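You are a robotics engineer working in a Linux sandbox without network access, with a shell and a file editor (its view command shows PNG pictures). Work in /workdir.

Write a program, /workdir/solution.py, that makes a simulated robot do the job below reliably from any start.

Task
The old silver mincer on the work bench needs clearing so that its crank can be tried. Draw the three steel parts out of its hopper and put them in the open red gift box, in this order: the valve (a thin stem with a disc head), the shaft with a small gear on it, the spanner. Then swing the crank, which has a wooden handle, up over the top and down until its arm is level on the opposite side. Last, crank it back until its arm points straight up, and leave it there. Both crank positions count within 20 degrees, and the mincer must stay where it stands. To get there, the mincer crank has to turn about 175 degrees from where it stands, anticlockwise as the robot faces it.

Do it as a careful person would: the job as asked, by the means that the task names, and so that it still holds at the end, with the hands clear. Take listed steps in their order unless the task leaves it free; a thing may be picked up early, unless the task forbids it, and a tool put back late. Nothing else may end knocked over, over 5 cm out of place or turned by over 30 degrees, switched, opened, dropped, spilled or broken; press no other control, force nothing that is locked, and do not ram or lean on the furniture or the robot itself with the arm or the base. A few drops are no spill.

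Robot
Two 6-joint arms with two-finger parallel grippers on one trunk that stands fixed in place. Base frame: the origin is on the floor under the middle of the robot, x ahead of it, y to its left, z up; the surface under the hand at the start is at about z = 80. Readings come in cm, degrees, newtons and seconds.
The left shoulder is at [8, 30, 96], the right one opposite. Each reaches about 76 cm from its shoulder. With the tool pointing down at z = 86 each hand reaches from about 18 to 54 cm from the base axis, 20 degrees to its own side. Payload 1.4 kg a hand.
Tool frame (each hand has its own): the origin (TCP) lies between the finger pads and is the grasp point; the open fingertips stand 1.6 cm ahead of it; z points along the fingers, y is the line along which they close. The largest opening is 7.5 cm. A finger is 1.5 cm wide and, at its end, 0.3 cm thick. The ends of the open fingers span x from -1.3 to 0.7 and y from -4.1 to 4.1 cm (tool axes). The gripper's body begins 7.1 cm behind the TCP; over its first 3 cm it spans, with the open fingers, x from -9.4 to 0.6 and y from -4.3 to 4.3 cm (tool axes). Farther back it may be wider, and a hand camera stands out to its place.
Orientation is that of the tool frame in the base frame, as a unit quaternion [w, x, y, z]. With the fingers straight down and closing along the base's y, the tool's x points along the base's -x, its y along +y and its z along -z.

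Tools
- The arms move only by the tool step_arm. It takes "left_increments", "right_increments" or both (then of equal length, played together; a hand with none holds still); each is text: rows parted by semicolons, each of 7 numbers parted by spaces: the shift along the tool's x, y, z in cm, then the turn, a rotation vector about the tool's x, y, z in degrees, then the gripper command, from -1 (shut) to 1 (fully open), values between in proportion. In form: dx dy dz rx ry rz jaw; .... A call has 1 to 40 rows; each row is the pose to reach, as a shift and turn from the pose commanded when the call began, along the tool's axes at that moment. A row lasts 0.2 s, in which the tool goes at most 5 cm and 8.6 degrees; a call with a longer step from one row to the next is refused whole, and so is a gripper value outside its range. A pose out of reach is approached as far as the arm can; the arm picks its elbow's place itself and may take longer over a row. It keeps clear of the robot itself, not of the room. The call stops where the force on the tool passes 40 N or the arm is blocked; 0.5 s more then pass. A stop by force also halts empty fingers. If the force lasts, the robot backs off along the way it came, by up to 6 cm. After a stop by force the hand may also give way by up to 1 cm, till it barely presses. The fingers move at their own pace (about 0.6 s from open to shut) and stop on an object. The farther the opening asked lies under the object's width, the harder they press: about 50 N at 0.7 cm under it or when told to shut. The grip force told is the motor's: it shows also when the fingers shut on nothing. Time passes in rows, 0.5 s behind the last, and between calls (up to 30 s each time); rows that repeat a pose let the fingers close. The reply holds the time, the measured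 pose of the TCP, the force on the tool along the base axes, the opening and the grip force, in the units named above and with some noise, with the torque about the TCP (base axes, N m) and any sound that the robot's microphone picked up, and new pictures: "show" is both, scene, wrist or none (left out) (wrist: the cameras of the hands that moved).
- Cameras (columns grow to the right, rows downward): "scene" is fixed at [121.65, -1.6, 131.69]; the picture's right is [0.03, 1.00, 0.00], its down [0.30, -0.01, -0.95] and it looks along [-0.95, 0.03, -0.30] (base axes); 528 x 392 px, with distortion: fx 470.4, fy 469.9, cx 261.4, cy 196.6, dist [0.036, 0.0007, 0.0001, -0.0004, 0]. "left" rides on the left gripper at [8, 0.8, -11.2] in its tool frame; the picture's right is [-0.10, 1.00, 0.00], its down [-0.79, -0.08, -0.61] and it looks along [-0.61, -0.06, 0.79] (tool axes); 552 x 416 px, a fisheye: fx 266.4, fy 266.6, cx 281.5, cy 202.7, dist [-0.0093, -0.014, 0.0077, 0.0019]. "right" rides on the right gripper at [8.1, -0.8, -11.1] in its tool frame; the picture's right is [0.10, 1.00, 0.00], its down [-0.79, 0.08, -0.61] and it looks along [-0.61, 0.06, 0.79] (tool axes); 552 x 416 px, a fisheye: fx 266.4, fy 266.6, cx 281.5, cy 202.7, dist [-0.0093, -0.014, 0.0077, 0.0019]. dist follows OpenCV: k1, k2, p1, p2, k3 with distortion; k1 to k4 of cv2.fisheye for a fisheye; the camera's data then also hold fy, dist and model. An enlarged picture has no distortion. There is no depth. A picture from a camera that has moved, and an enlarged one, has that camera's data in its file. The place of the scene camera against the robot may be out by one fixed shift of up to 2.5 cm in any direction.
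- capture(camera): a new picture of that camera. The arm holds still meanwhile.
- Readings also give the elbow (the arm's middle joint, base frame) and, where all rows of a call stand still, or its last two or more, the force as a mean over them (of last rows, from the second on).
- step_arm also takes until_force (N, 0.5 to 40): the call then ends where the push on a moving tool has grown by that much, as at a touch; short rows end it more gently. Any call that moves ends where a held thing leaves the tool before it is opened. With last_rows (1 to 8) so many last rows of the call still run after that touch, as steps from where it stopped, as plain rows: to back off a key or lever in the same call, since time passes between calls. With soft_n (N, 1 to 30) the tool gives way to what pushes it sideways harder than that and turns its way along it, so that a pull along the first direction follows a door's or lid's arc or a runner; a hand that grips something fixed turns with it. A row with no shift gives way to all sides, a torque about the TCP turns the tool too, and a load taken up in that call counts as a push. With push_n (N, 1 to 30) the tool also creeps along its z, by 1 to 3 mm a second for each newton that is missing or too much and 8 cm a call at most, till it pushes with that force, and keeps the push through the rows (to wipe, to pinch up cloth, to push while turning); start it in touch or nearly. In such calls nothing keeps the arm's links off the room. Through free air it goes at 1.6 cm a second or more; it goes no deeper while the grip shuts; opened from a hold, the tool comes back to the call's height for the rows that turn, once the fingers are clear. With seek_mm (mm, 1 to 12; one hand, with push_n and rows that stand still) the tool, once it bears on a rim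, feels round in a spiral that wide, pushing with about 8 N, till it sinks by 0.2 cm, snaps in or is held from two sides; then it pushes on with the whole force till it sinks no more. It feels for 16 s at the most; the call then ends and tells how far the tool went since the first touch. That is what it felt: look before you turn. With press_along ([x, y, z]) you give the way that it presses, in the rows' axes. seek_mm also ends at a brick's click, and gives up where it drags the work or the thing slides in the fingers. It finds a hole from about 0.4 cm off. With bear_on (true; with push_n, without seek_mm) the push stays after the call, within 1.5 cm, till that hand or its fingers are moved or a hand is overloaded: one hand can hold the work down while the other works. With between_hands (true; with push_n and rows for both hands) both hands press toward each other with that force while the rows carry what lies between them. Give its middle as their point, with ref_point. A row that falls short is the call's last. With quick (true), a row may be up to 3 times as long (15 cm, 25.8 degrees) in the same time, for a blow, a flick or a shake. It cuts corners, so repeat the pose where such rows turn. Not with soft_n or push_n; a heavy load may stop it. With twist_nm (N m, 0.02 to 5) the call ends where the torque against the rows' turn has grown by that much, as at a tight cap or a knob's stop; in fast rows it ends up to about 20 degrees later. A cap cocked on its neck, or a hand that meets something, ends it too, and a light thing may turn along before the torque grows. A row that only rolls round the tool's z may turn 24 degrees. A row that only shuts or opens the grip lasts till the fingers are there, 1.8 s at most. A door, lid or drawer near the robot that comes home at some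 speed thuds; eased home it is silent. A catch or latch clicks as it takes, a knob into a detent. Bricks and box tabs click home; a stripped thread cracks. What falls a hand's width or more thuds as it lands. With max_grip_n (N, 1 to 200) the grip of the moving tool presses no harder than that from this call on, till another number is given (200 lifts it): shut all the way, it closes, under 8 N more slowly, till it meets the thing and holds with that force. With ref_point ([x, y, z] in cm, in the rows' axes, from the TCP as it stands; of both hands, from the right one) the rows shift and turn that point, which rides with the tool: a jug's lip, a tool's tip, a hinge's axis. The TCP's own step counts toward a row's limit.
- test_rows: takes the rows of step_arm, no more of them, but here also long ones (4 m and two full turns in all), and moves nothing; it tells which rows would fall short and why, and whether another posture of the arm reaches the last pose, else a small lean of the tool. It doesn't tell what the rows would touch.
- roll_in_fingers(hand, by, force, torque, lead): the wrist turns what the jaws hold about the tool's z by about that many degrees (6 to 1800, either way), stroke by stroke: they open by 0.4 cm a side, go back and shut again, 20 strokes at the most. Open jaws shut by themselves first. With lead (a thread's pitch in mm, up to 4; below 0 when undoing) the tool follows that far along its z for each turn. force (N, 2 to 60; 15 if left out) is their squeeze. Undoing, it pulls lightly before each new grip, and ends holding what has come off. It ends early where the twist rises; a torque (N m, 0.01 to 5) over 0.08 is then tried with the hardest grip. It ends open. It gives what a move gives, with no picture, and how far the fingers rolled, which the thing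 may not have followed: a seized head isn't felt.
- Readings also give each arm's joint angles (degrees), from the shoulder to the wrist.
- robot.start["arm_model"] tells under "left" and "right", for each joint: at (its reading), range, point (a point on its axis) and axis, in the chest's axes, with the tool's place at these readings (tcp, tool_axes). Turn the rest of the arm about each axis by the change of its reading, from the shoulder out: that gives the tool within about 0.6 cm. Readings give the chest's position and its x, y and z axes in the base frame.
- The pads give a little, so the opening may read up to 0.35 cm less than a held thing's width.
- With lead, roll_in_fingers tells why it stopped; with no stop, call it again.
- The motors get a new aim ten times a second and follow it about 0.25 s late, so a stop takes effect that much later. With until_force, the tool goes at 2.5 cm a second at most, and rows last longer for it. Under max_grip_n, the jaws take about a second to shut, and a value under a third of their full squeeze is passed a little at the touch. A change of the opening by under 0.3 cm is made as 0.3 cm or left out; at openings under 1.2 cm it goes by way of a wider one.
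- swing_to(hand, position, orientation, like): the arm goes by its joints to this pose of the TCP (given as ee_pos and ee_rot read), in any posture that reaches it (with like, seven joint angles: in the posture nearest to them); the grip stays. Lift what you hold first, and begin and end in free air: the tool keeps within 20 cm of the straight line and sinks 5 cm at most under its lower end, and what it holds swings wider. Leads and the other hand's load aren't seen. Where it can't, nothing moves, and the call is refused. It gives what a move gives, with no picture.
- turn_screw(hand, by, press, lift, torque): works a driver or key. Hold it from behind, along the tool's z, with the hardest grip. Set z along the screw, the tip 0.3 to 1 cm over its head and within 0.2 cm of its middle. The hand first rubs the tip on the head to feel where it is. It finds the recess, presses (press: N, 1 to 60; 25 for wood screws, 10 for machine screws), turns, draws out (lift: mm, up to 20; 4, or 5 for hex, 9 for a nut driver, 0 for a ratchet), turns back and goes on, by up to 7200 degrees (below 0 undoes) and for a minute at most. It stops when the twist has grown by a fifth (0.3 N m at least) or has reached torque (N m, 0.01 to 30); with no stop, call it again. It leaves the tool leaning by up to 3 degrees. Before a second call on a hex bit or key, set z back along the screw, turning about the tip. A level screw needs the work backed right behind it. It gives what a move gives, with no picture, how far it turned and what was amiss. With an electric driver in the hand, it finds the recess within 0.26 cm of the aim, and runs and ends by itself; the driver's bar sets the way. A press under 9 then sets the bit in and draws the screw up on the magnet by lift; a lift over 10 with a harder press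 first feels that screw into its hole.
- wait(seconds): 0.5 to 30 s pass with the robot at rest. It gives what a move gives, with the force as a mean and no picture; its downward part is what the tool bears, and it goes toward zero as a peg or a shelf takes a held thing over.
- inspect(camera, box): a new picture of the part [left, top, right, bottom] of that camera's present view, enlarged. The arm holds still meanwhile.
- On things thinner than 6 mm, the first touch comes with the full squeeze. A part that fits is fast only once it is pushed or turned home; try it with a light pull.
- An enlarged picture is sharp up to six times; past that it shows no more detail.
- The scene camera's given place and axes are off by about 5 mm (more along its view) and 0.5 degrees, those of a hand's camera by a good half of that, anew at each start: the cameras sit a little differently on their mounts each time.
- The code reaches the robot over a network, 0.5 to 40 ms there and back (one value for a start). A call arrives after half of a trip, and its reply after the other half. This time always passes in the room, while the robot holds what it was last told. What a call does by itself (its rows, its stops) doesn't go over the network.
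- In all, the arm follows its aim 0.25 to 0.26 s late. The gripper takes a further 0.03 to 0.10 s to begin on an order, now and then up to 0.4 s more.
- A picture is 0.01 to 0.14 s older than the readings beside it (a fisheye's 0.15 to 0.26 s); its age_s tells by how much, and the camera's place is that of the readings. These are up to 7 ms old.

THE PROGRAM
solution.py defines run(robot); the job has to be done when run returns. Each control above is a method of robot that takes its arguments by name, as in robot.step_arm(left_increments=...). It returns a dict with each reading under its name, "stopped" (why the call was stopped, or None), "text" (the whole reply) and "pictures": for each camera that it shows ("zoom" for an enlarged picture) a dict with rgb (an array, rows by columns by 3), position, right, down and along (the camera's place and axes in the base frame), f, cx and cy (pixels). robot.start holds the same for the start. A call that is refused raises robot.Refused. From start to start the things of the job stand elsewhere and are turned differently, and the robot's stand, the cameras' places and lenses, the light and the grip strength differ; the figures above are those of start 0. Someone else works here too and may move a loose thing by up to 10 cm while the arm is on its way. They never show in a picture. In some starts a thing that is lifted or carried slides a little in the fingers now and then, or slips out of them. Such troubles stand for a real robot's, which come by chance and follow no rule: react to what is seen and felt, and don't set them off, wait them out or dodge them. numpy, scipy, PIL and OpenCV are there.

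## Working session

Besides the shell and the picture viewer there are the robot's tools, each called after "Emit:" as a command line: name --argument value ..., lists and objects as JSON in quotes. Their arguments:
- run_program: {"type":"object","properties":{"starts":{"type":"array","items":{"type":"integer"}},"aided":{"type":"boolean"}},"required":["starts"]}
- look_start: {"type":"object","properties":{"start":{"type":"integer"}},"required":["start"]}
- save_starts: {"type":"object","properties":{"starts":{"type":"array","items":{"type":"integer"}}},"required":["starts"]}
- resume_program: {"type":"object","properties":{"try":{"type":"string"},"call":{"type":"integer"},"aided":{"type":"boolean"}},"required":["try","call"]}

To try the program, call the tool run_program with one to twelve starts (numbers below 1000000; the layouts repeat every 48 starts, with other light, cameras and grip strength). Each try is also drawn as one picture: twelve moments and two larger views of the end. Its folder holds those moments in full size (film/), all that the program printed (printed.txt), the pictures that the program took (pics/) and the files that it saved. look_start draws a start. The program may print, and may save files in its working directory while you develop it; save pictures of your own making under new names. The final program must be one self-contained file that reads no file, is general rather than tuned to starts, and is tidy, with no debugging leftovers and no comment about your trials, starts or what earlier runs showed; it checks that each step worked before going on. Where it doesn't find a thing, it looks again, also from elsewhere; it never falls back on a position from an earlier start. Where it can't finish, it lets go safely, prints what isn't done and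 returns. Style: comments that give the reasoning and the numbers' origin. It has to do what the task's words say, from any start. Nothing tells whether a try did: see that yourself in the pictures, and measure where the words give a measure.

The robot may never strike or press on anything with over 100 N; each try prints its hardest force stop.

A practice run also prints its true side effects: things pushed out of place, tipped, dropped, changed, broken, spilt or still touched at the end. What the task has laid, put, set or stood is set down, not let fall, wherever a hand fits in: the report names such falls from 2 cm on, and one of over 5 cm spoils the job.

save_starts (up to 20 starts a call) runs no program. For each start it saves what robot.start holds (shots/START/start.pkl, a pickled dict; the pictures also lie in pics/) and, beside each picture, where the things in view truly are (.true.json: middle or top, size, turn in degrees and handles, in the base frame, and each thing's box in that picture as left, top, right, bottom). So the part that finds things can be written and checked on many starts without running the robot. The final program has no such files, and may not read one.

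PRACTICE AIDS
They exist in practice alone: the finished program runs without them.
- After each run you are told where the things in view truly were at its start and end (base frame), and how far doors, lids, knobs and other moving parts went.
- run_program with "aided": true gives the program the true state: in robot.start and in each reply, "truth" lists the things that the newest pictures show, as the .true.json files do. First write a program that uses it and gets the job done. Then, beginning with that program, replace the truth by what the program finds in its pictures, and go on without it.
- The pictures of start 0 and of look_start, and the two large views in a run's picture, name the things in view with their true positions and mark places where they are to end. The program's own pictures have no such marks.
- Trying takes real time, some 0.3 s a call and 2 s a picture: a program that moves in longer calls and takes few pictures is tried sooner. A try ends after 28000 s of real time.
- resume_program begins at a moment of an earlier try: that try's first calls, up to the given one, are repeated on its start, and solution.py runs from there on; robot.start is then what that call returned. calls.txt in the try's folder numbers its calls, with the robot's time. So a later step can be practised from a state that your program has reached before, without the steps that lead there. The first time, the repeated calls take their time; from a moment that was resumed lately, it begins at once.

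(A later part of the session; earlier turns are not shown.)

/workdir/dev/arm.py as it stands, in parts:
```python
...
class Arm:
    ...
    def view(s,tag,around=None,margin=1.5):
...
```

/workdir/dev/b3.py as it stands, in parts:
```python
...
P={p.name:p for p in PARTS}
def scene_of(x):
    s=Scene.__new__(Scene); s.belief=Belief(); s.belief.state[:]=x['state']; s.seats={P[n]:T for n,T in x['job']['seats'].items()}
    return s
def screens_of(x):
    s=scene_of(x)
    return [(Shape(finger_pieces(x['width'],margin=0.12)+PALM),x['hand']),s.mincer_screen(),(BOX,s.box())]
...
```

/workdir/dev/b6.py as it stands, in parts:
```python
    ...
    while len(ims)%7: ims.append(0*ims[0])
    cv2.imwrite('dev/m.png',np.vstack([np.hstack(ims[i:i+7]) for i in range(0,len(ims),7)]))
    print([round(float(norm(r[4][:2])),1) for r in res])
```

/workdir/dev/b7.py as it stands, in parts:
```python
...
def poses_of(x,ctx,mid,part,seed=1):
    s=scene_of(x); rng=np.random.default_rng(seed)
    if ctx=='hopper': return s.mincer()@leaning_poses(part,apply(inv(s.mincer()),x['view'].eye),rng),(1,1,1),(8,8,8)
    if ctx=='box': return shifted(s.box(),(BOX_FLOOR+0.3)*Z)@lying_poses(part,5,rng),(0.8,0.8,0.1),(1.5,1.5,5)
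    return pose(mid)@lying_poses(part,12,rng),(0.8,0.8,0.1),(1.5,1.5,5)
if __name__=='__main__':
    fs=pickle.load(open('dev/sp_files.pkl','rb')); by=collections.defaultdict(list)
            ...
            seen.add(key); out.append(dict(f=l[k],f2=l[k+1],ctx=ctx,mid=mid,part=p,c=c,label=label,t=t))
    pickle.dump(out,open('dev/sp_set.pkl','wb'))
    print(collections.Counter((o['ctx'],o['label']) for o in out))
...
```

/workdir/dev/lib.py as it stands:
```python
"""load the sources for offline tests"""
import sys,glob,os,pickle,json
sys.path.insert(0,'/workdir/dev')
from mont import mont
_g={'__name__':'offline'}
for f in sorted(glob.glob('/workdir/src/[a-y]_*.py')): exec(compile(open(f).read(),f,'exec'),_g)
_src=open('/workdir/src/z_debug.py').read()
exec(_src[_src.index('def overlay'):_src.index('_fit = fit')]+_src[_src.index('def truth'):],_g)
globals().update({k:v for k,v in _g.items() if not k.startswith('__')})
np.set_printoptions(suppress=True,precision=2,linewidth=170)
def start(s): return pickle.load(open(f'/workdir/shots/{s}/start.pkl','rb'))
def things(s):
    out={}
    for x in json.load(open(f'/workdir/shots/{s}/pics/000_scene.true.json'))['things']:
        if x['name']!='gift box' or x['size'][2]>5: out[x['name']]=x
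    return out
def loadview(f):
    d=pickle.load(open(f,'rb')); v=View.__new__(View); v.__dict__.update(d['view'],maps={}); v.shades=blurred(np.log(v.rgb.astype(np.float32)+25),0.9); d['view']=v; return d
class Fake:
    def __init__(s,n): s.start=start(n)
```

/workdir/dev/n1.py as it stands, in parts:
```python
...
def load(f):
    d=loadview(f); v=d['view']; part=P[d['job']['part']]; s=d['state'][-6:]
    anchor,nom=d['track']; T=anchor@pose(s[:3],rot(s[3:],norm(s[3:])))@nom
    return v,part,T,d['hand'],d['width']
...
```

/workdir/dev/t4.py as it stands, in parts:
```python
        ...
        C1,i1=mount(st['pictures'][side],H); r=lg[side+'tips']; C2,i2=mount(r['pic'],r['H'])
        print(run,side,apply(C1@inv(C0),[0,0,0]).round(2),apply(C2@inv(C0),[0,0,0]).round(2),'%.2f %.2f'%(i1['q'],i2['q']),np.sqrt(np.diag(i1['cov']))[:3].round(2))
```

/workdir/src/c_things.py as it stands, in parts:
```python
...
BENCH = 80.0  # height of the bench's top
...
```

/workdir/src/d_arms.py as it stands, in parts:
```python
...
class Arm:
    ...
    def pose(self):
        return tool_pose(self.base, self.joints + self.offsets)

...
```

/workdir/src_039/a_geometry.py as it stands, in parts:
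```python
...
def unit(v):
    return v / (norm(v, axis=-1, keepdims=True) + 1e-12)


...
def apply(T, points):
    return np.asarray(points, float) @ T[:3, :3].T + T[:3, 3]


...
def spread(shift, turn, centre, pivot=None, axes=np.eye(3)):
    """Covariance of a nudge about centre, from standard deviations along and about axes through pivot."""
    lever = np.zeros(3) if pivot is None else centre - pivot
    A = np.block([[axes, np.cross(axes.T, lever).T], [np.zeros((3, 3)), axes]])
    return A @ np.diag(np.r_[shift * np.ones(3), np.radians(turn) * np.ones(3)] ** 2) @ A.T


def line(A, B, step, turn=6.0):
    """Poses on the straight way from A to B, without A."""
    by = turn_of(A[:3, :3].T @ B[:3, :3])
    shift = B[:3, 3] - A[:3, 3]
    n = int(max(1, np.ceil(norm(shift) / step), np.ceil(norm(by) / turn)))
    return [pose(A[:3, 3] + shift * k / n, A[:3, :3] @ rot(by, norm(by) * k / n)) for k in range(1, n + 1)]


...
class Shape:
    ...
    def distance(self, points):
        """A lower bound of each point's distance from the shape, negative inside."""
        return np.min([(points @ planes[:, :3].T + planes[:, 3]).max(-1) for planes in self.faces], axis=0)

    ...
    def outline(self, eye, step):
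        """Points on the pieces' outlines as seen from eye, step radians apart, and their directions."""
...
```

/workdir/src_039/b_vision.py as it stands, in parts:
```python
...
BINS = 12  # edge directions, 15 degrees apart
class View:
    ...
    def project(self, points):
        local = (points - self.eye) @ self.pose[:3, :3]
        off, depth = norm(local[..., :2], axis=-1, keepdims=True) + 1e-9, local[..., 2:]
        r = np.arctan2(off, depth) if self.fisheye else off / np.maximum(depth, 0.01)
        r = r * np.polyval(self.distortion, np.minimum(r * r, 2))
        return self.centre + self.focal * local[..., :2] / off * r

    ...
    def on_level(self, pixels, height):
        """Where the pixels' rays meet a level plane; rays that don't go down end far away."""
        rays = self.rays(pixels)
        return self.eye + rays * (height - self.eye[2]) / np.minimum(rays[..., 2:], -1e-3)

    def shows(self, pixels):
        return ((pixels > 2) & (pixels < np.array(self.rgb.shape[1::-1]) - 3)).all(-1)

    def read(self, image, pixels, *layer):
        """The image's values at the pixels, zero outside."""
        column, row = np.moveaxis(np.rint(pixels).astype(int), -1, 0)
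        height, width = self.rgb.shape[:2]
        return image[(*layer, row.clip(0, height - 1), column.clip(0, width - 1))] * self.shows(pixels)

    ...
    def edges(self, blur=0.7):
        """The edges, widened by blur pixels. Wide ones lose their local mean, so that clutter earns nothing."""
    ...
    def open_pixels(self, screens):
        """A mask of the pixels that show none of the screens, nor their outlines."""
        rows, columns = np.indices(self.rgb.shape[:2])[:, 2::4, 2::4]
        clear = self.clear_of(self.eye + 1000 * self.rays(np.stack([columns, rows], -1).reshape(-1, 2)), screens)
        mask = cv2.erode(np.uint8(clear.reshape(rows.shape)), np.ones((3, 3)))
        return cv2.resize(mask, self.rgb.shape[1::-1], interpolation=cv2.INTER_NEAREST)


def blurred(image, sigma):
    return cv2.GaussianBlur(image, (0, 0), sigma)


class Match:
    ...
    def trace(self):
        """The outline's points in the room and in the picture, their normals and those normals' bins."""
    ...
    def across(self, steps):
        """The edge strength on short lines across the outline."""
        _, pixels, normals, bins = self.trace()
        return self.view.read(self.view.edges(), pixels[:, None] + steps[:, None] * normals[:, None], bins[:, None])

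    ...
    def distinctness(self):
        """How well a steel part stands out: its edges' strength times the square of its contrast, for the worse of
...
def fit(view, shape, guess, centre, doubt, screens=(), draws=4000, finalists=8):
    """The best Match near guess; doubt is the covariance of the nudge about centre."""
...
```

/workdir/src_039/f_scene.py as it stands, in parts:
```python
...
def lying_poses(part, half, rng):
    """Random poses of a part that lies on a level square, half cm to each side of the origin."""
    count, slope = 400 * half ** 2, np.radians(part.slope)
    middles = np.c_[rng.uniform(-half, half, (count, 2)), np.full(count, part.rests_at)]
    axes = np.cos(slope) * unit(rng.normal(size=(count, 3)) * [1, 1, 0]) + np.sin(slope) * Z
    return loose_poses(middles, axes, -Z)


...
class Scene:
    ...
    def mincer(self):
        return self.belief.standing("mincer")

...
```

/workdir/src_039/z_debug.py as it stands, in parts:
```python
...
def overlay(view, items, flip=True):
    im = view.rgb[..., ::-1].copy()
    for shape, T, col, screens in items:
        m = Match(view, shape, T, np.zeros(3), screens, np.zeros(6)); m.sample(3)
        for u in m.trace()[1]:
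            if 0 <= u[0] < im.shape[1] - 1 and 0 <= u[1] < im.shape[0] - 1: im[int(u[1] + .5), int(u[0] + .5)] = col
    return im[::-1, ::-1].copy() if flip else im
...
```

```bash
cd /workdir; cat > dev/b8.py <<'EOF'
import sys; sys.path.insert(0,'dev')
from b7 import *
from multiprocessing import Pool
S=pickle.load(open('dev/sp_set.pkl','rb'))
pos=[o for o in S if o['label']=='pos' and o['ctx']!='box']+[o for o in S if o['label']=='pos' and o['ctx']=='box'][::4]
def pick(poses,scores,count=10):
    ends, chosen = np.array([[0, 0, 5, 1], [0, 0, -5, 1]]).T, []
    for T in poses[np.argsort(scores)[::-1][:2000]]:
        if len(chosen) < count and all(norm((T - other) @ ends, axis=0).max() > 1.5 for other in chosen): chosen.append(T)
    return chosen
def tint(view,k):
    g=view.shades.mean(2,keepdims=True); return g+k*(view.shades-g)
def rd(view,img,px):
    c,r=np.moveaxis(np.rint(px).astype(int),-1,0); return img[r.clip(0,img.shape[0]-1),c.clip(0,img.shape[1]-1)]
def one(o):
    x=loadview(o['f']); view=x['view']; part=P[o['part']]; sc=screens_of(x); shape=part.shape
    poses,shift,turn=poses_of(x,o['ctx'],o['mid'],part); mask=view.open_pixels(sc)
    points, along = shape.outline(-100 * X, 0.005); flat=points*[0,1,1]
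    n=unit(np.cross(along,X)); n*=np.where(shape.distance(flat+0.1*n)>shape.distance(flat-0.1*n),1,-1)[:,None]
    out=collections.defaultdict(list); E=view.edges(3)*mask
    imgs={k:blurred(tint(view,k),1.2) for k in (2,4)}
    for T in np.array_split(poses, 1 + len(poses) // 1000):
        turned = T[:, :3, :3].transpose(0, 2, 1); at=lambda p: view.project(p@turned+T[:,None,:3,3])
        pixels=at(points); way=at(points+0.01*along)-pixels
        bins = np.rint(np.arctan2(way[..., 1], way[..., 0]) / np.pi * BINS + BINS / 2).astype(int) % BINS
        e=view.read(E,pixels,bins); out['A'].extend(e.sum(1))
        pi,po=at(flat-0.25*n),at(flat+0.7*n); w=view.read(mask,pi)*view.read(mask,po)
        for k,img in imgs.items():
            a,b=rd(view,img,pi),rd(view,img,po); g=((b*w[...,None]).sum(1)/(w.sum(1)[:,None]+1e-6))[:,None]
            da,db=((a-g)**2).mean(2),((b-g)**2).mean(2)
            for c in (0.25,0.4):
                r=(da/(da+c*c)-db/(db+c*c))*w
                out['R%d_%g'%(k,c)].extend(r.sum(1)); out['RE%d_%g'%(k,c)].extend((r+0.5*e).sum(1))
                out['RP%d_%g'%(k,c)].extend(np.maximum(r.sum(1),0)*np.maximum(e.sum(1),0))
    r={}
    for nme,s in out.items():
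        ch=pick(poses,np.array(s),30); ok=[i for i,T in enumerate(ch) if norm((T[:3,3]-o['c'])[:2])<2.6]
        r[nme]=ok[0] if ok else 99
    return o['f'][5:-4],o['ctx'],o['part'],r
if __name__=='__main__':
    res=Pool(2).map(one,pos); pickle.dump(res,open('dev/b8.pkl','wb'))
    print(list(res[0][3]))
    for r in res:
        if max(list(r[3].values())[1:])>2: print(*r[:3],list(r[3].values()))
    for ctx in ('bench','box','hopper'):
        print(ctx,sum(r[1]==ctx for r in res))
        for n in res[0][3]: print('  ',n,[sum(r[3][n]<=t for r in res if r[1]==ctx) for t in (0,2,9,29)],end='')
        print()
EOF
time OMP_NUM_THREADS=1 python dev/b8.py
```

```text
['A', 'R2_0.25', 'RE2_0.25', 'RP2_0.25', 'R2_0.4', 'RE2_0.4', 'RP2_0.4', 'R4_0.25', 'RE4_0.25', 'RP4_0.25', 'R4_0.4', 'RE4_0.4', 'RP4_0.4']
026_start0/v087 bench shaft [99, 0, 4, 5, 0, 1, 2, 2, 7, 8, 0, 1, 2]
026_start0/v095 bench shaft [0, 2, 1, 0, 1, 1, 0, 9, 2, 0, 5, 1, 0]
026_start122/v028 bench valve [16, 24, 15, 14, 12, 9, 10, 14, 6, 6, 10, 5, 5]
026_start122/v036 bench valve [99, 9, 5, 3, 4, 2, 0, 10, 6, 6, 3, 2, 1]
026_start122/v156 bench valve [99, 14, 27, 22, 15, 25, 17, 13, 19, 18, 5, 14, 14]
026_start23/v083 bench shaft [99, 1, 5, 9, 2, 2, 0, 2, 8, 10, 2, 2, 1]
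026_start23/v087 bench shaft [99, 2, 12, 99, 5, 11, 28, 1, 13, 99, 4, 12, 25]
026_start23/v099 bench shaft [99, 0, 1, 1, 0, 0, 0, 7, 10, 9, 0, 1, 2]
026_start23/v103 bench shaft [99, 6, 17, 20, 4, 10, 9, 7, 16, 16, 6, 7, 8]
026_start7/v101 hopper spanner [99, 25, 99, 99, 9, 15, 11, 99, 99, 99, 16, 26, 24]
029_start5/v032 bench valve [2, 4, 2, 0, 3, 2, 0, 2, 0, 0, 2, 1, 0]
029_start6/v168 bench shaft [6, 5, 2, 1, 4, 1, 1, 3, 1, 1, 5, 0, 0]
029_start6/v180 bench shaft [0, 4, 1, 0, 1, 0, 0, 2, 0, 0, 1, 0, 0]
029_start6/v192 bench shaft [0, 8, 2, 1, 4, 1, 1, 3, 0, 0, 3, 0, 0]
032_start125/v113 bench spanner [0, 12, 4, 1, 99, 7, 3, 0, 0, 0, 5, 2, 1]
042_start32/v097 bench valve [7, 1, 0, 0, 10, 3, 1, 0, 0, 0, 5, 0, 0]
042_start32/v169 bench valve [99, 17, 2, 1, 15, 5, 2, 14, 0, 0, 18, 3, 0]
042_start32/v335 bench spanner [0, 4, 0, 0, 16, 0, 0, 0, 0, 0, 0, 0, 0]
042_start32/v343 bench spanner [0, 2, 0, 0, 25, 2, 0, 0, 0, 0, 4, 0, 0]
042_start35/v049 bench valve [10, 6, 7, 6, 0, 1, 1, 5, 6, 7, 1, 3, 3]
042_start35/v081 bench valve [22, 0, 3, 2, 2, 2, 1, 0, 1, 1, 1, 1, 1]
042_start35/v149 bench valve [1, 27, 15, 8, 28, 15, 8, 2, 0, 0, 5, 3, 1]
042_start35/v157 bench valve [0, 0, 0, 0, 7, 3, 0, 0, 0, 0, 1, 0, 0]
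042_start35/v218 bench shaft [99, 6, 3, 3, 1, 1, 2, 5, 2, 2, 1, 1, 1]
042_start35/v222 bench shaft [99, 2, 6, 9, 1, 2, 2, 2, 6, 9, 1, 2, 2]
042_start35/v234 bench shaft [0, 0, 0, 0, 0, 0, 0, 5, 0, 0, 2, 0, 0]
042_start38/v061 bench valve [99, 19, 23, 19, 12, 9, 4, 99, 22, 19, 17, 12, 8]
042_start38/v073 bench valve [99, 14, 18, 16, 5, 15, 10, 99, 27, 23, 15, 17, 12]
042_start39/v039 hopper valve [13, 18, 7, 3, 3, 5, 4, 10, 13, 4, 3, 6, 5]
025_start117/v047 box valve [0, 10, 0, 0, 0, 0, 0, 1, 0, 0, 0, 0, 0]
025_start122/v117 box spanner [0, 5, 6, 6, 99, 14, 10, 2, 6, 6, 19, 12, 10]
025_start126/v121 box spanner [0, 28, 15, 8, 99, 28, 16, 24, 12, 11, 99, 25, 16]
027_start117/v047 box valve [0, 3, 0, 0, 0, 0, 0, 0, 0, 0, 0, 0, 0]
027_start22/v115 box spanner [23, 99, 99, 99, 27, 99, 99, 99, 99, 99, 99, 99, 99]
027_start55/v115 box spanner [0, 1, 1, 0, 5, 0, 0, 3, 0, 0, 2, 0, 0]
028_start3/v128 box spanner [0, 0, 1, 1, 0, 0, 1, 0, 1, 3, 0, 0, 1]
029_start5/v104 box shaft [0, 12, 10, 7, 6, 9, 7, 14, 14, 11, 9, 10, 8]
032_start4832/v109 box spanner [7, 7, 2, 4, 5, 13, 5, 2, 1, 3, 6, 9, 5]
041_start9609/v076 box shaft [0, 6, 4, 0, 1, 0, 0, 3, 2, 0, 1, 0, 0]
041_start9615/v109 box spanner [8, 3, 2, 2, 7, 7, 3, 3, 2, 2, 13, 5, 4]
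bench 47
   A [15, 22, 30, 35]   R2_0.25 [19, 31, 40, 47]   RE2_0.25 [22, 32, 40, 47]   RP2_0.25 [24, 34, 41, 46]   R2_0.4 [20, 30, 38, 46]   RE2_0.4 [23, 36, 42, 47]   RP2_0.4 [29, 39, 43, 47]   R4_0.25 [21, 33, 41, 45]   RE4_0.25 [27, 35, 41, 47]   RP4_0.25 [30, 35, 41, 46]   R4_0.4 [21, 32, 43, 47]   RE4_0.4 [27, 38, 43, 47]   RP4_0.4 [30, 40, 44, 47]
box 30
   A [24, 25, 28, 30]   R2_0.25 [17, 21, 26, 29]   RE2_0.25 [19, 25, 27, 29]   RP2_0.25 [20, 25, 29, 29]   R2_0.4 [21, 23, 27, 28]   RE2_0.4 [22, 24, 26, 29]   RP2_0.4 [20, 24, 27, 29]   R4_0.25 [19, 24, 27, 29]   RE4_0.25 [20, 26, 27, 29]   RP4_0.25 [20, 24, 27, 29]   R4_0.4 [20, 24, 26, 28]   RE4_0.4 [22, 24, 26, 29]   RP4_0.4 [20, 24, 27, 29]
hopper 3
   A [0, 1, 1, 2]   R2_0.25 [1, 1, 1, 3]   RE2_0.25 [1, 1, 2, 2]   RP2_0.25 [1, 1, 2, 2]   R2_0.4 [1, 1, 3, 3]   RE2_0.4 [1, 1, 2, 3]   RP2_0.4 [1, 1, 2, 3]   R4_0.25 [1, 1, 1, 2]   RE4_0.25 [1, 1, 1, 2]   RP4_0.25 [1, 1, 2, 2]   R4_0.4 [1, 1, 2, 3]   RE4_0.4 [1, 1, 2, 3]   RP4_0.4 [1, 1, 2, 3]
real	1m22.673s
user	2m37.624s
sys	0m2.485s
```

```bash
cd /workdir; cat > dev/b9.py <<'EOF'
import sys; sys.path.insert(0,'dev')
from b8 import *
rng=np.random.default_rng(0)
neg=[o for o in S if o['label']=='neg' and o['ctx']=='bench']; neg=[neg[i] for i in rng.permutation(len(neg))[:110]]
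neg+=[o for o in S if o['label']=='neg' and o['ctx']!='bench']
def cands(view,shape,poses,sc,count):
    mask=view.open_pixels(sc)
    points, along = shape.outline(-100 * X, 0.005); flat=points*[0,1,1]
    n=unit(np.cross(along,X)); n*=np.where(shape.distance(flat+0.1*n)>shape.distance(flat-0.1*n),1,-1)[:,None]
    out=[]; E=view.edges(3)*mask; img=blurred(tint(view,4),1.2); c=0.4
    for T in np.array_split(poses, 1 + len(poses) // 1000):
        turned = T[:, :3, :3].transpose(0, 2, 1); at=lambda p: view.project(p@turned+T[:,None,:3,3])
        pixels=at(points); way=at(points+0.01*along)-pixels
        bins = np.rint(np.arctan2(way[..., 1], way[..., 0]) / np.pi * BINS + BINS / 2).astype(int) % BINS
        e=view.read(E,pixels,bins)
        pi,po=at(flat-0.25*n),at(flat+0.7*n); w=view.read(mask,pi)*view.read(mask,po)
        a,b=rd(view,img,pi),rd(view,img,po); g=((b*w[...,None]).sum(1)/(w.sum(1)[:,None]+1e-6))[:,None]
        da,db=((a-g)**2).mean(2),((b-g)**2).mean(2)
        r=(da/(da+c*c)-db/(db+c*c))*w
        out.extend(np.maximum(r.sum(1),0)*np.maximum(e.sum(1),0))
    return pick(poses,np.array(out),count)
def feats(m):
    view=m.view; points,pixels,normals,_=m.trace(); T=m.pose
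    sc=view.focal[0]/norm(points-view.eye,axis=1,keepdims=True)
    eye=apply(inv(T),view.eye); aside=unit(np.cross(m.along,m.points-eye))
    aside*=np.where(m.shape.distance(m.points+0.1*aside)>m.shape.distance(m.points-0.1*aside),1,-1)[:,None]
    f=dict(pose=T,old=m.distinctness(),q=m.quality,n=m.count,score=m.score,e=m.across(np.array([-1.,0,1])).max(1),wide=norm(m.points[:,:2],axis=1)>0.7,shows=view.shows(pixels),z=m.points[:,2])
    f['col']={d:rd(view,view.shades,view.project(apply(T,m.points+d*aside))) for d in (-0.25,-0.2,-0.13,0.13,0.25,0.4,0.7)}
    return f
def one(o):
    x=loadview(o['f']); view=x['view']; part=P[o['part']]; sc=screens_of(x)
    poses,shift,turn=poses_of(x,o['ctx'],o['mid'],part)
    return [feats(fit(view,part.shape,T,T[:3,3],spread(np.array(shift)*0.6,turn,T[:3,3]),sc,draws=600,finalists=3)) for T in cands(view,part.shape,poses,sc,14)]
if __name__=='__main__':
    items=pos+neg; res=Pool(2).map(one,items,4); pickle.dump((items,res),open('dev/b9.pkl','wb'))
EOF
time OMP_NUM_THREADS=1 timeout 570 python dev/b9.py
```

```text
real	5m20.783s
user	10m23.614s
sys	0m5.546s
```

```bash
cd /workdir; cat > dev/b10.py <<'EOF'
import sys; sys.path.insert(0,'dev')
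from b7 import *
items,res=pickle.load(open('dev/b9.pkl','rb'))
def tn(a,k): g=a.mean(-1,keepdims=True); return g+k*(a-g)
def region(f,k,c,di,do,med=True):
    on=f['shows']
    if on.sum()<20: return np.zeros(len(on))
    a,b=tn(f['col'][di],k),tn(f['col'][do],k); g=np.median(b[on],0) if med else b[on].mean(0)
    da,db=((a-g)**2).mean(1),((b-g)**2).mean(1)
    return (da/(da+c*c)-db/(db+c*c))*on
def step(f,k,c,di,do):
    d=((tn(f['col'][di],k)-tn(f['col'][do],k))**2).mean(1); return d/(d+c*c)*f['shows']
def worse(f,fn):
    return min(fn(on) if on.sum()>12 else 0 for on in (f['wide'],~f['wide']))
M={'old':lambda f:f['old']}
for k in (2,4):
  for c in (0.2,0.3,0.4):
    for di,do in ((-0.2,0.4),(-0.13,0.25),(-0.2,0.7)):
        M['R k%d c%g %g %g'%(k,c,di,do)]=lambda f,k=k,c=c,di=di,do=do:(lambda r:worse(f,lambda on:max(r[on].mean(),0)*f['e'][on].mean()))(region(f,k,c,di,do))
        M['G k%d c%g %g %g'%(k,c,di,do)]=lambda f,k=k,c=c,di=di,do=do:(lambda r:worse(f,lambda on:max(r[on].mean(),0))*f['q'])(region(f,k,c,di,do))
        M['S k%d c%g %g %g'%(k,c,di,do)]=lambda f,k=k,c=c,di=di,do=do:(lambda r:worse(f,lambda on:r[on].mean()**2*f['e'][on].mean()))(step(f,k,c,di,do))
def right(o,f): return o['label']=='pos' and norm((f['pose'][:3,3]-o['c'])[:2])<2.6
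def evaluate(fn):
    rows=[]
    for o,fs in zip(items,res):
        s=[fn(f) for f in fs]; i=int(np.argmax(s)); rows.append((o,fs[i],s[i],right(o,fs[i])))
    return rows
if __name__=='__main__':
  out=[]
  for n,fn in M.items():
    rows=evaluate(fn); line=[]
    for ctx in ('bench','box'):
        wrong=np.sort([s for o,f,s,r in rows if o['ctx']==ctx and not r])[::-1]; good=np.array([s for o,f,s,r in rows if o['ctx']==ctx and r])
        line+=[len(good),int((good>wrong[0]).sum()),int((good>wrong[2]).sum()),int((good>wrong[6]).sum()),round(float(wrong[0]),2),round(float(wrong[2]),2)]
    out.append((line[1]+line[2]+line[3],n,line))
  for _,n,l in sorted(out)[::-1][:16]+[a for a in out if a[1]=='old']: print(n,l)
EOF
time python dev/b10.py
```

```text
R k4 c0.2 -0.13 0.25 [39, 33, 35, 35, 0.06, 0.05, 19, 5, 7, 11, 0.12, 0.08]
R k4 c0.3 -0.13 0.25 [39, 31, 35, 36, 0.07, 0.04, 20, 6, 9, 9, 0.12, 0.07]
R k4 c0.4 -0.13 0.25 [38, 31, 34, 34, 0.06, 0.04, 20, 6, 8, 13, 0.11, 0.09]
S k4 c0.4 -0.2 0.7 [41, 25, 36, 37, 0.16, 0.09, 21, 1, 17, 19, 0.27, 0.15]
R k2 c0.3 -0.2 0.7 [40, 25, 35, 38, 0.14, 0.07, 21, 4, 7, 8, 0.15, 0.11]
R k4 c0.4 -0.2 0.4 [41, 25, 36, 36, 0.13, 0.06, 19, 5, 8, 12, 0.17, 0.11]
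R k2 c0.4 -0.2 0.7 [40, 24, 36, 37, 0.12, 0.07, 21, 5, 7, 8, 0.14, 0.11]
S k4 c0.3 -0.2 0.7 [42, 22, 36, 38, 0.22, 0.12, 22, 2, 18, 22, 0.29, 0.19]
R k2 c0.3 -0.13 0.25 [37, 32, 32, 32, 0.04, 0.03, 17, 6, 6, 7, 0.11, 0.07]
R k2 c0.2 -0.13 0.25 [36, 32, 32, 32, 0.05, 0.04, 19, 5, 6, 7, 0.12, 0.08]
R k4 c0.4 -0.2 0.7 [40, 21, 35, 39, 0.17, 0.08, 21, 5, 9, 12, 0.17, 0.11]
G k2 c0.4 -0.2 0.7 [40, 23, 35, 37, 0.13, 0.08, 19, 6, 6, 10, 0.14, 0.13]
S k4 c0.4 -0.2 0.4 [42, 23, 33, 38, 0.14, 0.09, 22, 1, 18, 20, 0.27, 0.14]
R k4 c0.3 -0.2 0.7 [40, 19, 36, 39, 0.2, 0.08, 21, 3, 6, 11, 0.17, 0.12]
R k4 c0.3 -0.2 0.4 [41, 22, 36, 36, 0.15, 0.07, 20, 4, 10, 11, 0.17, 0.09]
R k2 c0.4 -0.13 0.25 [36, 31, 31, 32, 0.04, 0.03, 16, 6, 6, 7, 0.1, 0.07]
old [42, 3, 37, 39, 0.31, 0.09, 22, 14, 20, 21, 0.24, 0.16]
real	0m11.940s
user	0m12.084s
sys	0m0.040s
```

```bash
cd /workdir; cat > dev/b11.py <<'EOF'
import sys; sys.path.insert(0,'dev')
from b10 import *
def tile(o,f,text):
    x=loadview(o['f']); v=x['view']; part=P[o['part']]; T=f['pose']
    im=overlay(v,[(part.shape,T,(0,255,0),screens_of(x))],flip=False); px=v.project(T[None,:3,3])[0].clip(0,551)
    r=int(8*v.focal[0]/norm(T[:3,3]-v.eye)); pad=cv2.copyMakeBorder(im,r,r,r,r,0)
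    crop=cv2.resize(pad[int(px[1]):int(px[1])+2*r,int(px[0]):int(px[0])+2*r],(240,240),interpolation=cv2.INTER_CUBIC)[::-1,::-1].copy()
    cv2.putText(crop,o['f'][5:8]+o['f'][14:-4]+' '+o['label']+' '+text,(3,14),0,.45,(255,255,0),1); return crop
if __name__=='__main__':
  ims=[]; A,B=M['old'],M['S k4 c0.4 -0.2 0.7']
  for fn in (A,B):
    rows=evaluate(fn)
    for ctx in ('bench','box'):
        print(ctx,'good',np.round(np.sort([s for o,f,s,r in rows if o['ctx']==ctx and r]),2))
        w=sorted([a for a in rows if a[0]['ctx']==ctx and not a[3]],key=lambda a:-a[2])[:7]
        ims+=[tile(o,f,'%.2f %.2f'%(A(f),B(f))) for o,f,s,r in w]
  cv2.imwrite('dev/m.png',np.vstack([np.hstack(ims[i:i+7]) for i in range(0,len(ims),7)]))
EOF
time python dev/b11.py
```

```text
bench good [0.02 0.04 0.06 0.07 0.08 0.1  0.11 0.11 0.12 0.13 0.14 0.14 0.14 0.14 0.15 0.15 0.15 0.15 0.15 0.16 0.16 0.16 0.16 0.16 0.17 0.17 0.19 0.2  0.21 0.22 0.22 0.22 0.23
 0.23 0.28 0.29 0.29 0.3  0.31 0.33 0.34 0.46]
box good [0.08 0.15 0.17 0.18 0.18 0.19 0.21 0.21 0.25 0.25 0.27 0.28 0.28 0.29 0.29 0.3  0.3  0.31 0.31 0.33 0.36 0.39]
bench good [0.04 0.06 0.07 0.07 0.09 0.1  0.1  0.11 0.11 0.11 0.13 0.13 0.13 0.14 0.15 0.15 0.16 0.16 0.16 0.16 0.17 0.17 0.18 0.19 0.19 0.19 0.19 0.2  0.2  0.21 0.21 0.22 0.22
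 0.22 0.22 0.22 0.23 0.23 0.25 0.26 0.32]
box good [0.11 0.12 0.14 0.14 0.16 0.16 0.17 0.18 0.19 0.19 0.19 0.2  0.2  0.21 0.21 0.21 0.23 0.24 0.25 0.26 0.28]
real	0m1.401s
user	0m1.519s
sys	0m0.068s
```

View /workdir/dev/m.png

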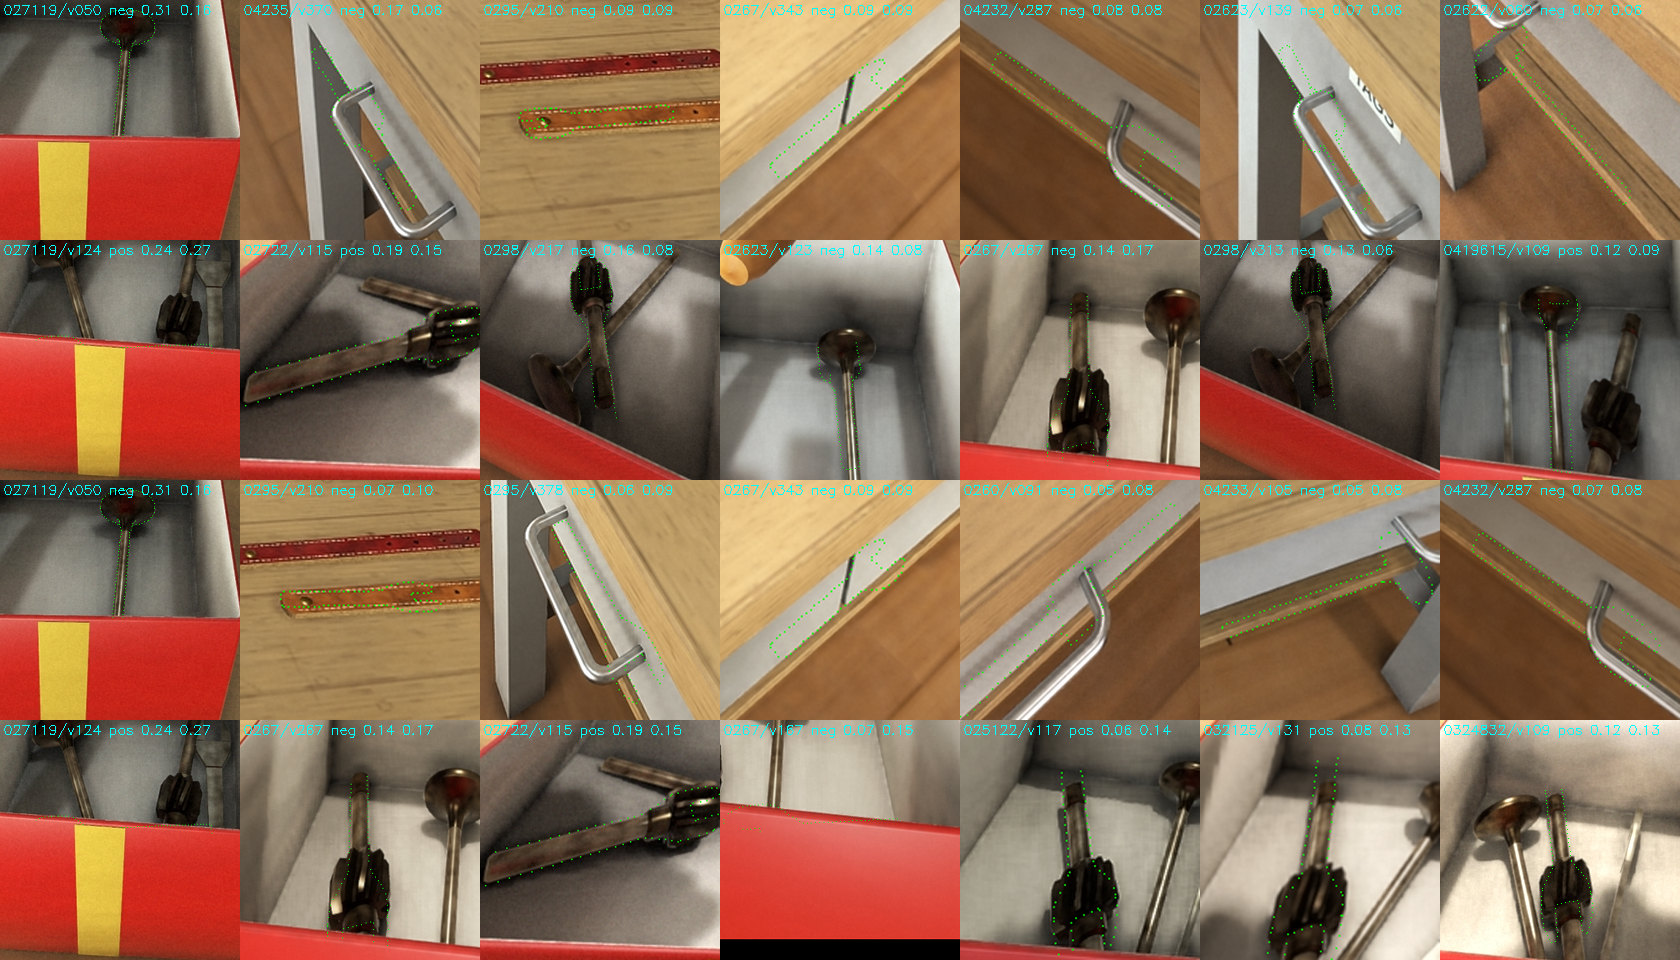

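```bash
cd /workdir; cat > dev/b12.py <<'EOF'
import sys; sys.path.insert(0,'dev')
from b9 import *
def one2(o):
    x=loadview(o['f2']); view=x['view']; part=P[o['part']]; sc=screens_of(x)
    mid=view.on_level(np.array([[276,276]]),BENCH+0.5)[0]; mid[2]=BENCH+(1 if o['ctx']=='box' else 0)
    poses=pose(mid)@lying_poses(part,4,np.random.default_rng(0)); shift,turn=(0.8,0.8,0.1),(1.5,1.5,5)
    return mid,[feats(fit(view,part.shape,T,T[:3,3],spread(np.array(shift)*0.6,turn,T[:3,3]),sc,draws=600,finalists=3)) for T in cands(view,part.shape,poses,sc,6)]
if __name__=='__main__':
    items=[o for o in S if o['ctx']!='hopper' and o['label']!='neg']+[o for o in neg if o['ctx']!='hopper']
    res=Pool(2).map(one2,items,4); pickle.dump((items,res),open('dev/b12.pkl','wb'))
EOF
time OMP_NUM_THREADS=1 timeout 570 python dev/b12.py
cat > dev/b13.py <<'EOF'
import sys; sys.path.insert(0,'dev')
import b10
from b11 import *
it,rs=pickle.load(open('dev/b12.pkl','rb'))
b10.items[:]=[dict(o,f=o['f2'],label='pos' if o['label']!='neg' else 'neg') for o in it]; b10.res[:]=[r[1] for r in rs]
ims=[]; A,B=M['old'],M['S k4 c0.4 -0.2 0.7']
for n in ('old','S k4 c0.4 -0.2 0.7','S k4 c0.4 -0.2 0.4','S k4 c0.3 -0.2 0.4','S k4 c0.3 -0.13 0.25','R k4 c0.3 -0.2 0.7','R k4 c0.2 -0.13 0.25','R k4 c0.3 -0.2 0.4'):
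    rows=evaluate(M[n]); print(n)
    for ctx in ('bench','box'):
        g=np.sort([s for o,f,s,r in rows if o['ctx']==ctx and r]); w=sorted([a for a in rows if a[0]['ctx']==ctx and not a[3] and a[1]['pose'][0,3]>scene_of(pickle.load(open(a[0]['f'],'rb'))).mincer()[0,3]-18.5],key=lambda a:-a[2])[:7]
        print('  ',ctx,len(g),'good',np.round(np.percentile(g,[5,10,20,35,50,80]),2),'wrong',np.round([a[2] for a in w],2))
        if n in ('old','S k4 c0.4 -0.2 0.7'): ims+=[tile(o,f,'%.2f %.2f'%(A(f),B(f))) for o,f,s,r in w]
cv2.imwrite('dev/m.png',np.vstack([np.hstack(ims[i:i+7]) for i in range(0,len(ims),7)]))
EOF
python dev/b13.py
```

```text
old
   bench 23 good [0.15 0.16 0.19 0.19 0.23 0.34] wrong [0.4  0.15 0.08 0.07 0.07 0.05 0.05]
   box 69 good [0.05 0.09 0.14 0.19 0.24 0.42] wrong [0.2  0.17 0.16 0.16 0.15 0.14 0.13]
S k4 c0.4 -0.2 0.7
   bench 23 good [0.11 0.12 0.15 0.16 0.18 0.23] wrong [0.18 0.12 0.08 0.08 0.07 0.06 0.05]
   box 66 good [0.07 0.08 0.13 0.16 0.19 0.22] wrong [0.24 0.16 0.16 0.14 0.14 0.13 0.13]
S k4 c0.4 -0.2 0.4
   bench 23 good [0.09 0.11 0.13 0.15 0.16 0.22] wrong [0.18 0.11 0.11 0.06 0.06 0.04 0.04]
   box 69 good [0.02 0.07 0.11 0.15 0.18 0.21] wrong [0.25 0.15 0.13 0.13 0.13 0.12 0.12]
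S k4 c0.3 -0.2 0.4
   bench 23 good [0.13 0.16 0.17 0.19 0.2  0.3 ] wrong [0.25 0.16 0.12 0.08 0.07 0.07 0.05]
   box 69 good [0.03 0.09 0.14 0.19 0.22 0.28] wrong [0.29 0.17 0.17 0.17 0.16 0.16 0.16]
S k4 c0.3 -0.13 0.25
   bench 23 good [0.12 0.12 0.14 0.15 0.19 0.31] wrong [0.26 0.08 0.08 0.06 0.05 0.05 0.04]
   box 69 good [0.03 0.08 0.12 0.16 0.21 0.28] wrong [0.3  0.14 0.14 0.13 0.13 0.13 0.12]
R k4 c0.3 -0.2 0.7
   bench 23 good [0.08 0.08 0.1  0.12 0.2  0.33] wrong [0.12 0.12 0.1  0.09 0.06 0.06 0.06]
   box 62 good [0.02 0.03 0.04 0.06 0.1  0.16] wrong [0.24 0.23 0.17 0.16 0.16 0.12 0.11]
R k4 c0.2 -0.13 0.25
   bench 23 good [0.04 0.05 0.07 0.09 0.14 0.3 ] wrong [0.1  0.07 0.05 0.04 0.04 0.04 0.03]
   box 66 good [0.01 0.01 0.04 0.06 0.09 0.12] wrong [0.21 0.14 0.13 0.13 0.07 0.06 0.06]
R k4 c0.3 -0.2 0.4
   bench 23 good [0.07 0.08 0.1  0.12 0.17 0.32] wrong [0.16 0.08 0.08 0.07 0.05 0.04 0.04]
   box 63 good [0.   0.02 0.04 0.05 0.09 0.15] wrong [0.22 0.21 0.16 0.16 0.14 0.1  0.09]
real	3m47.830s
user	7m19.752s
sys	0m10.103s
```

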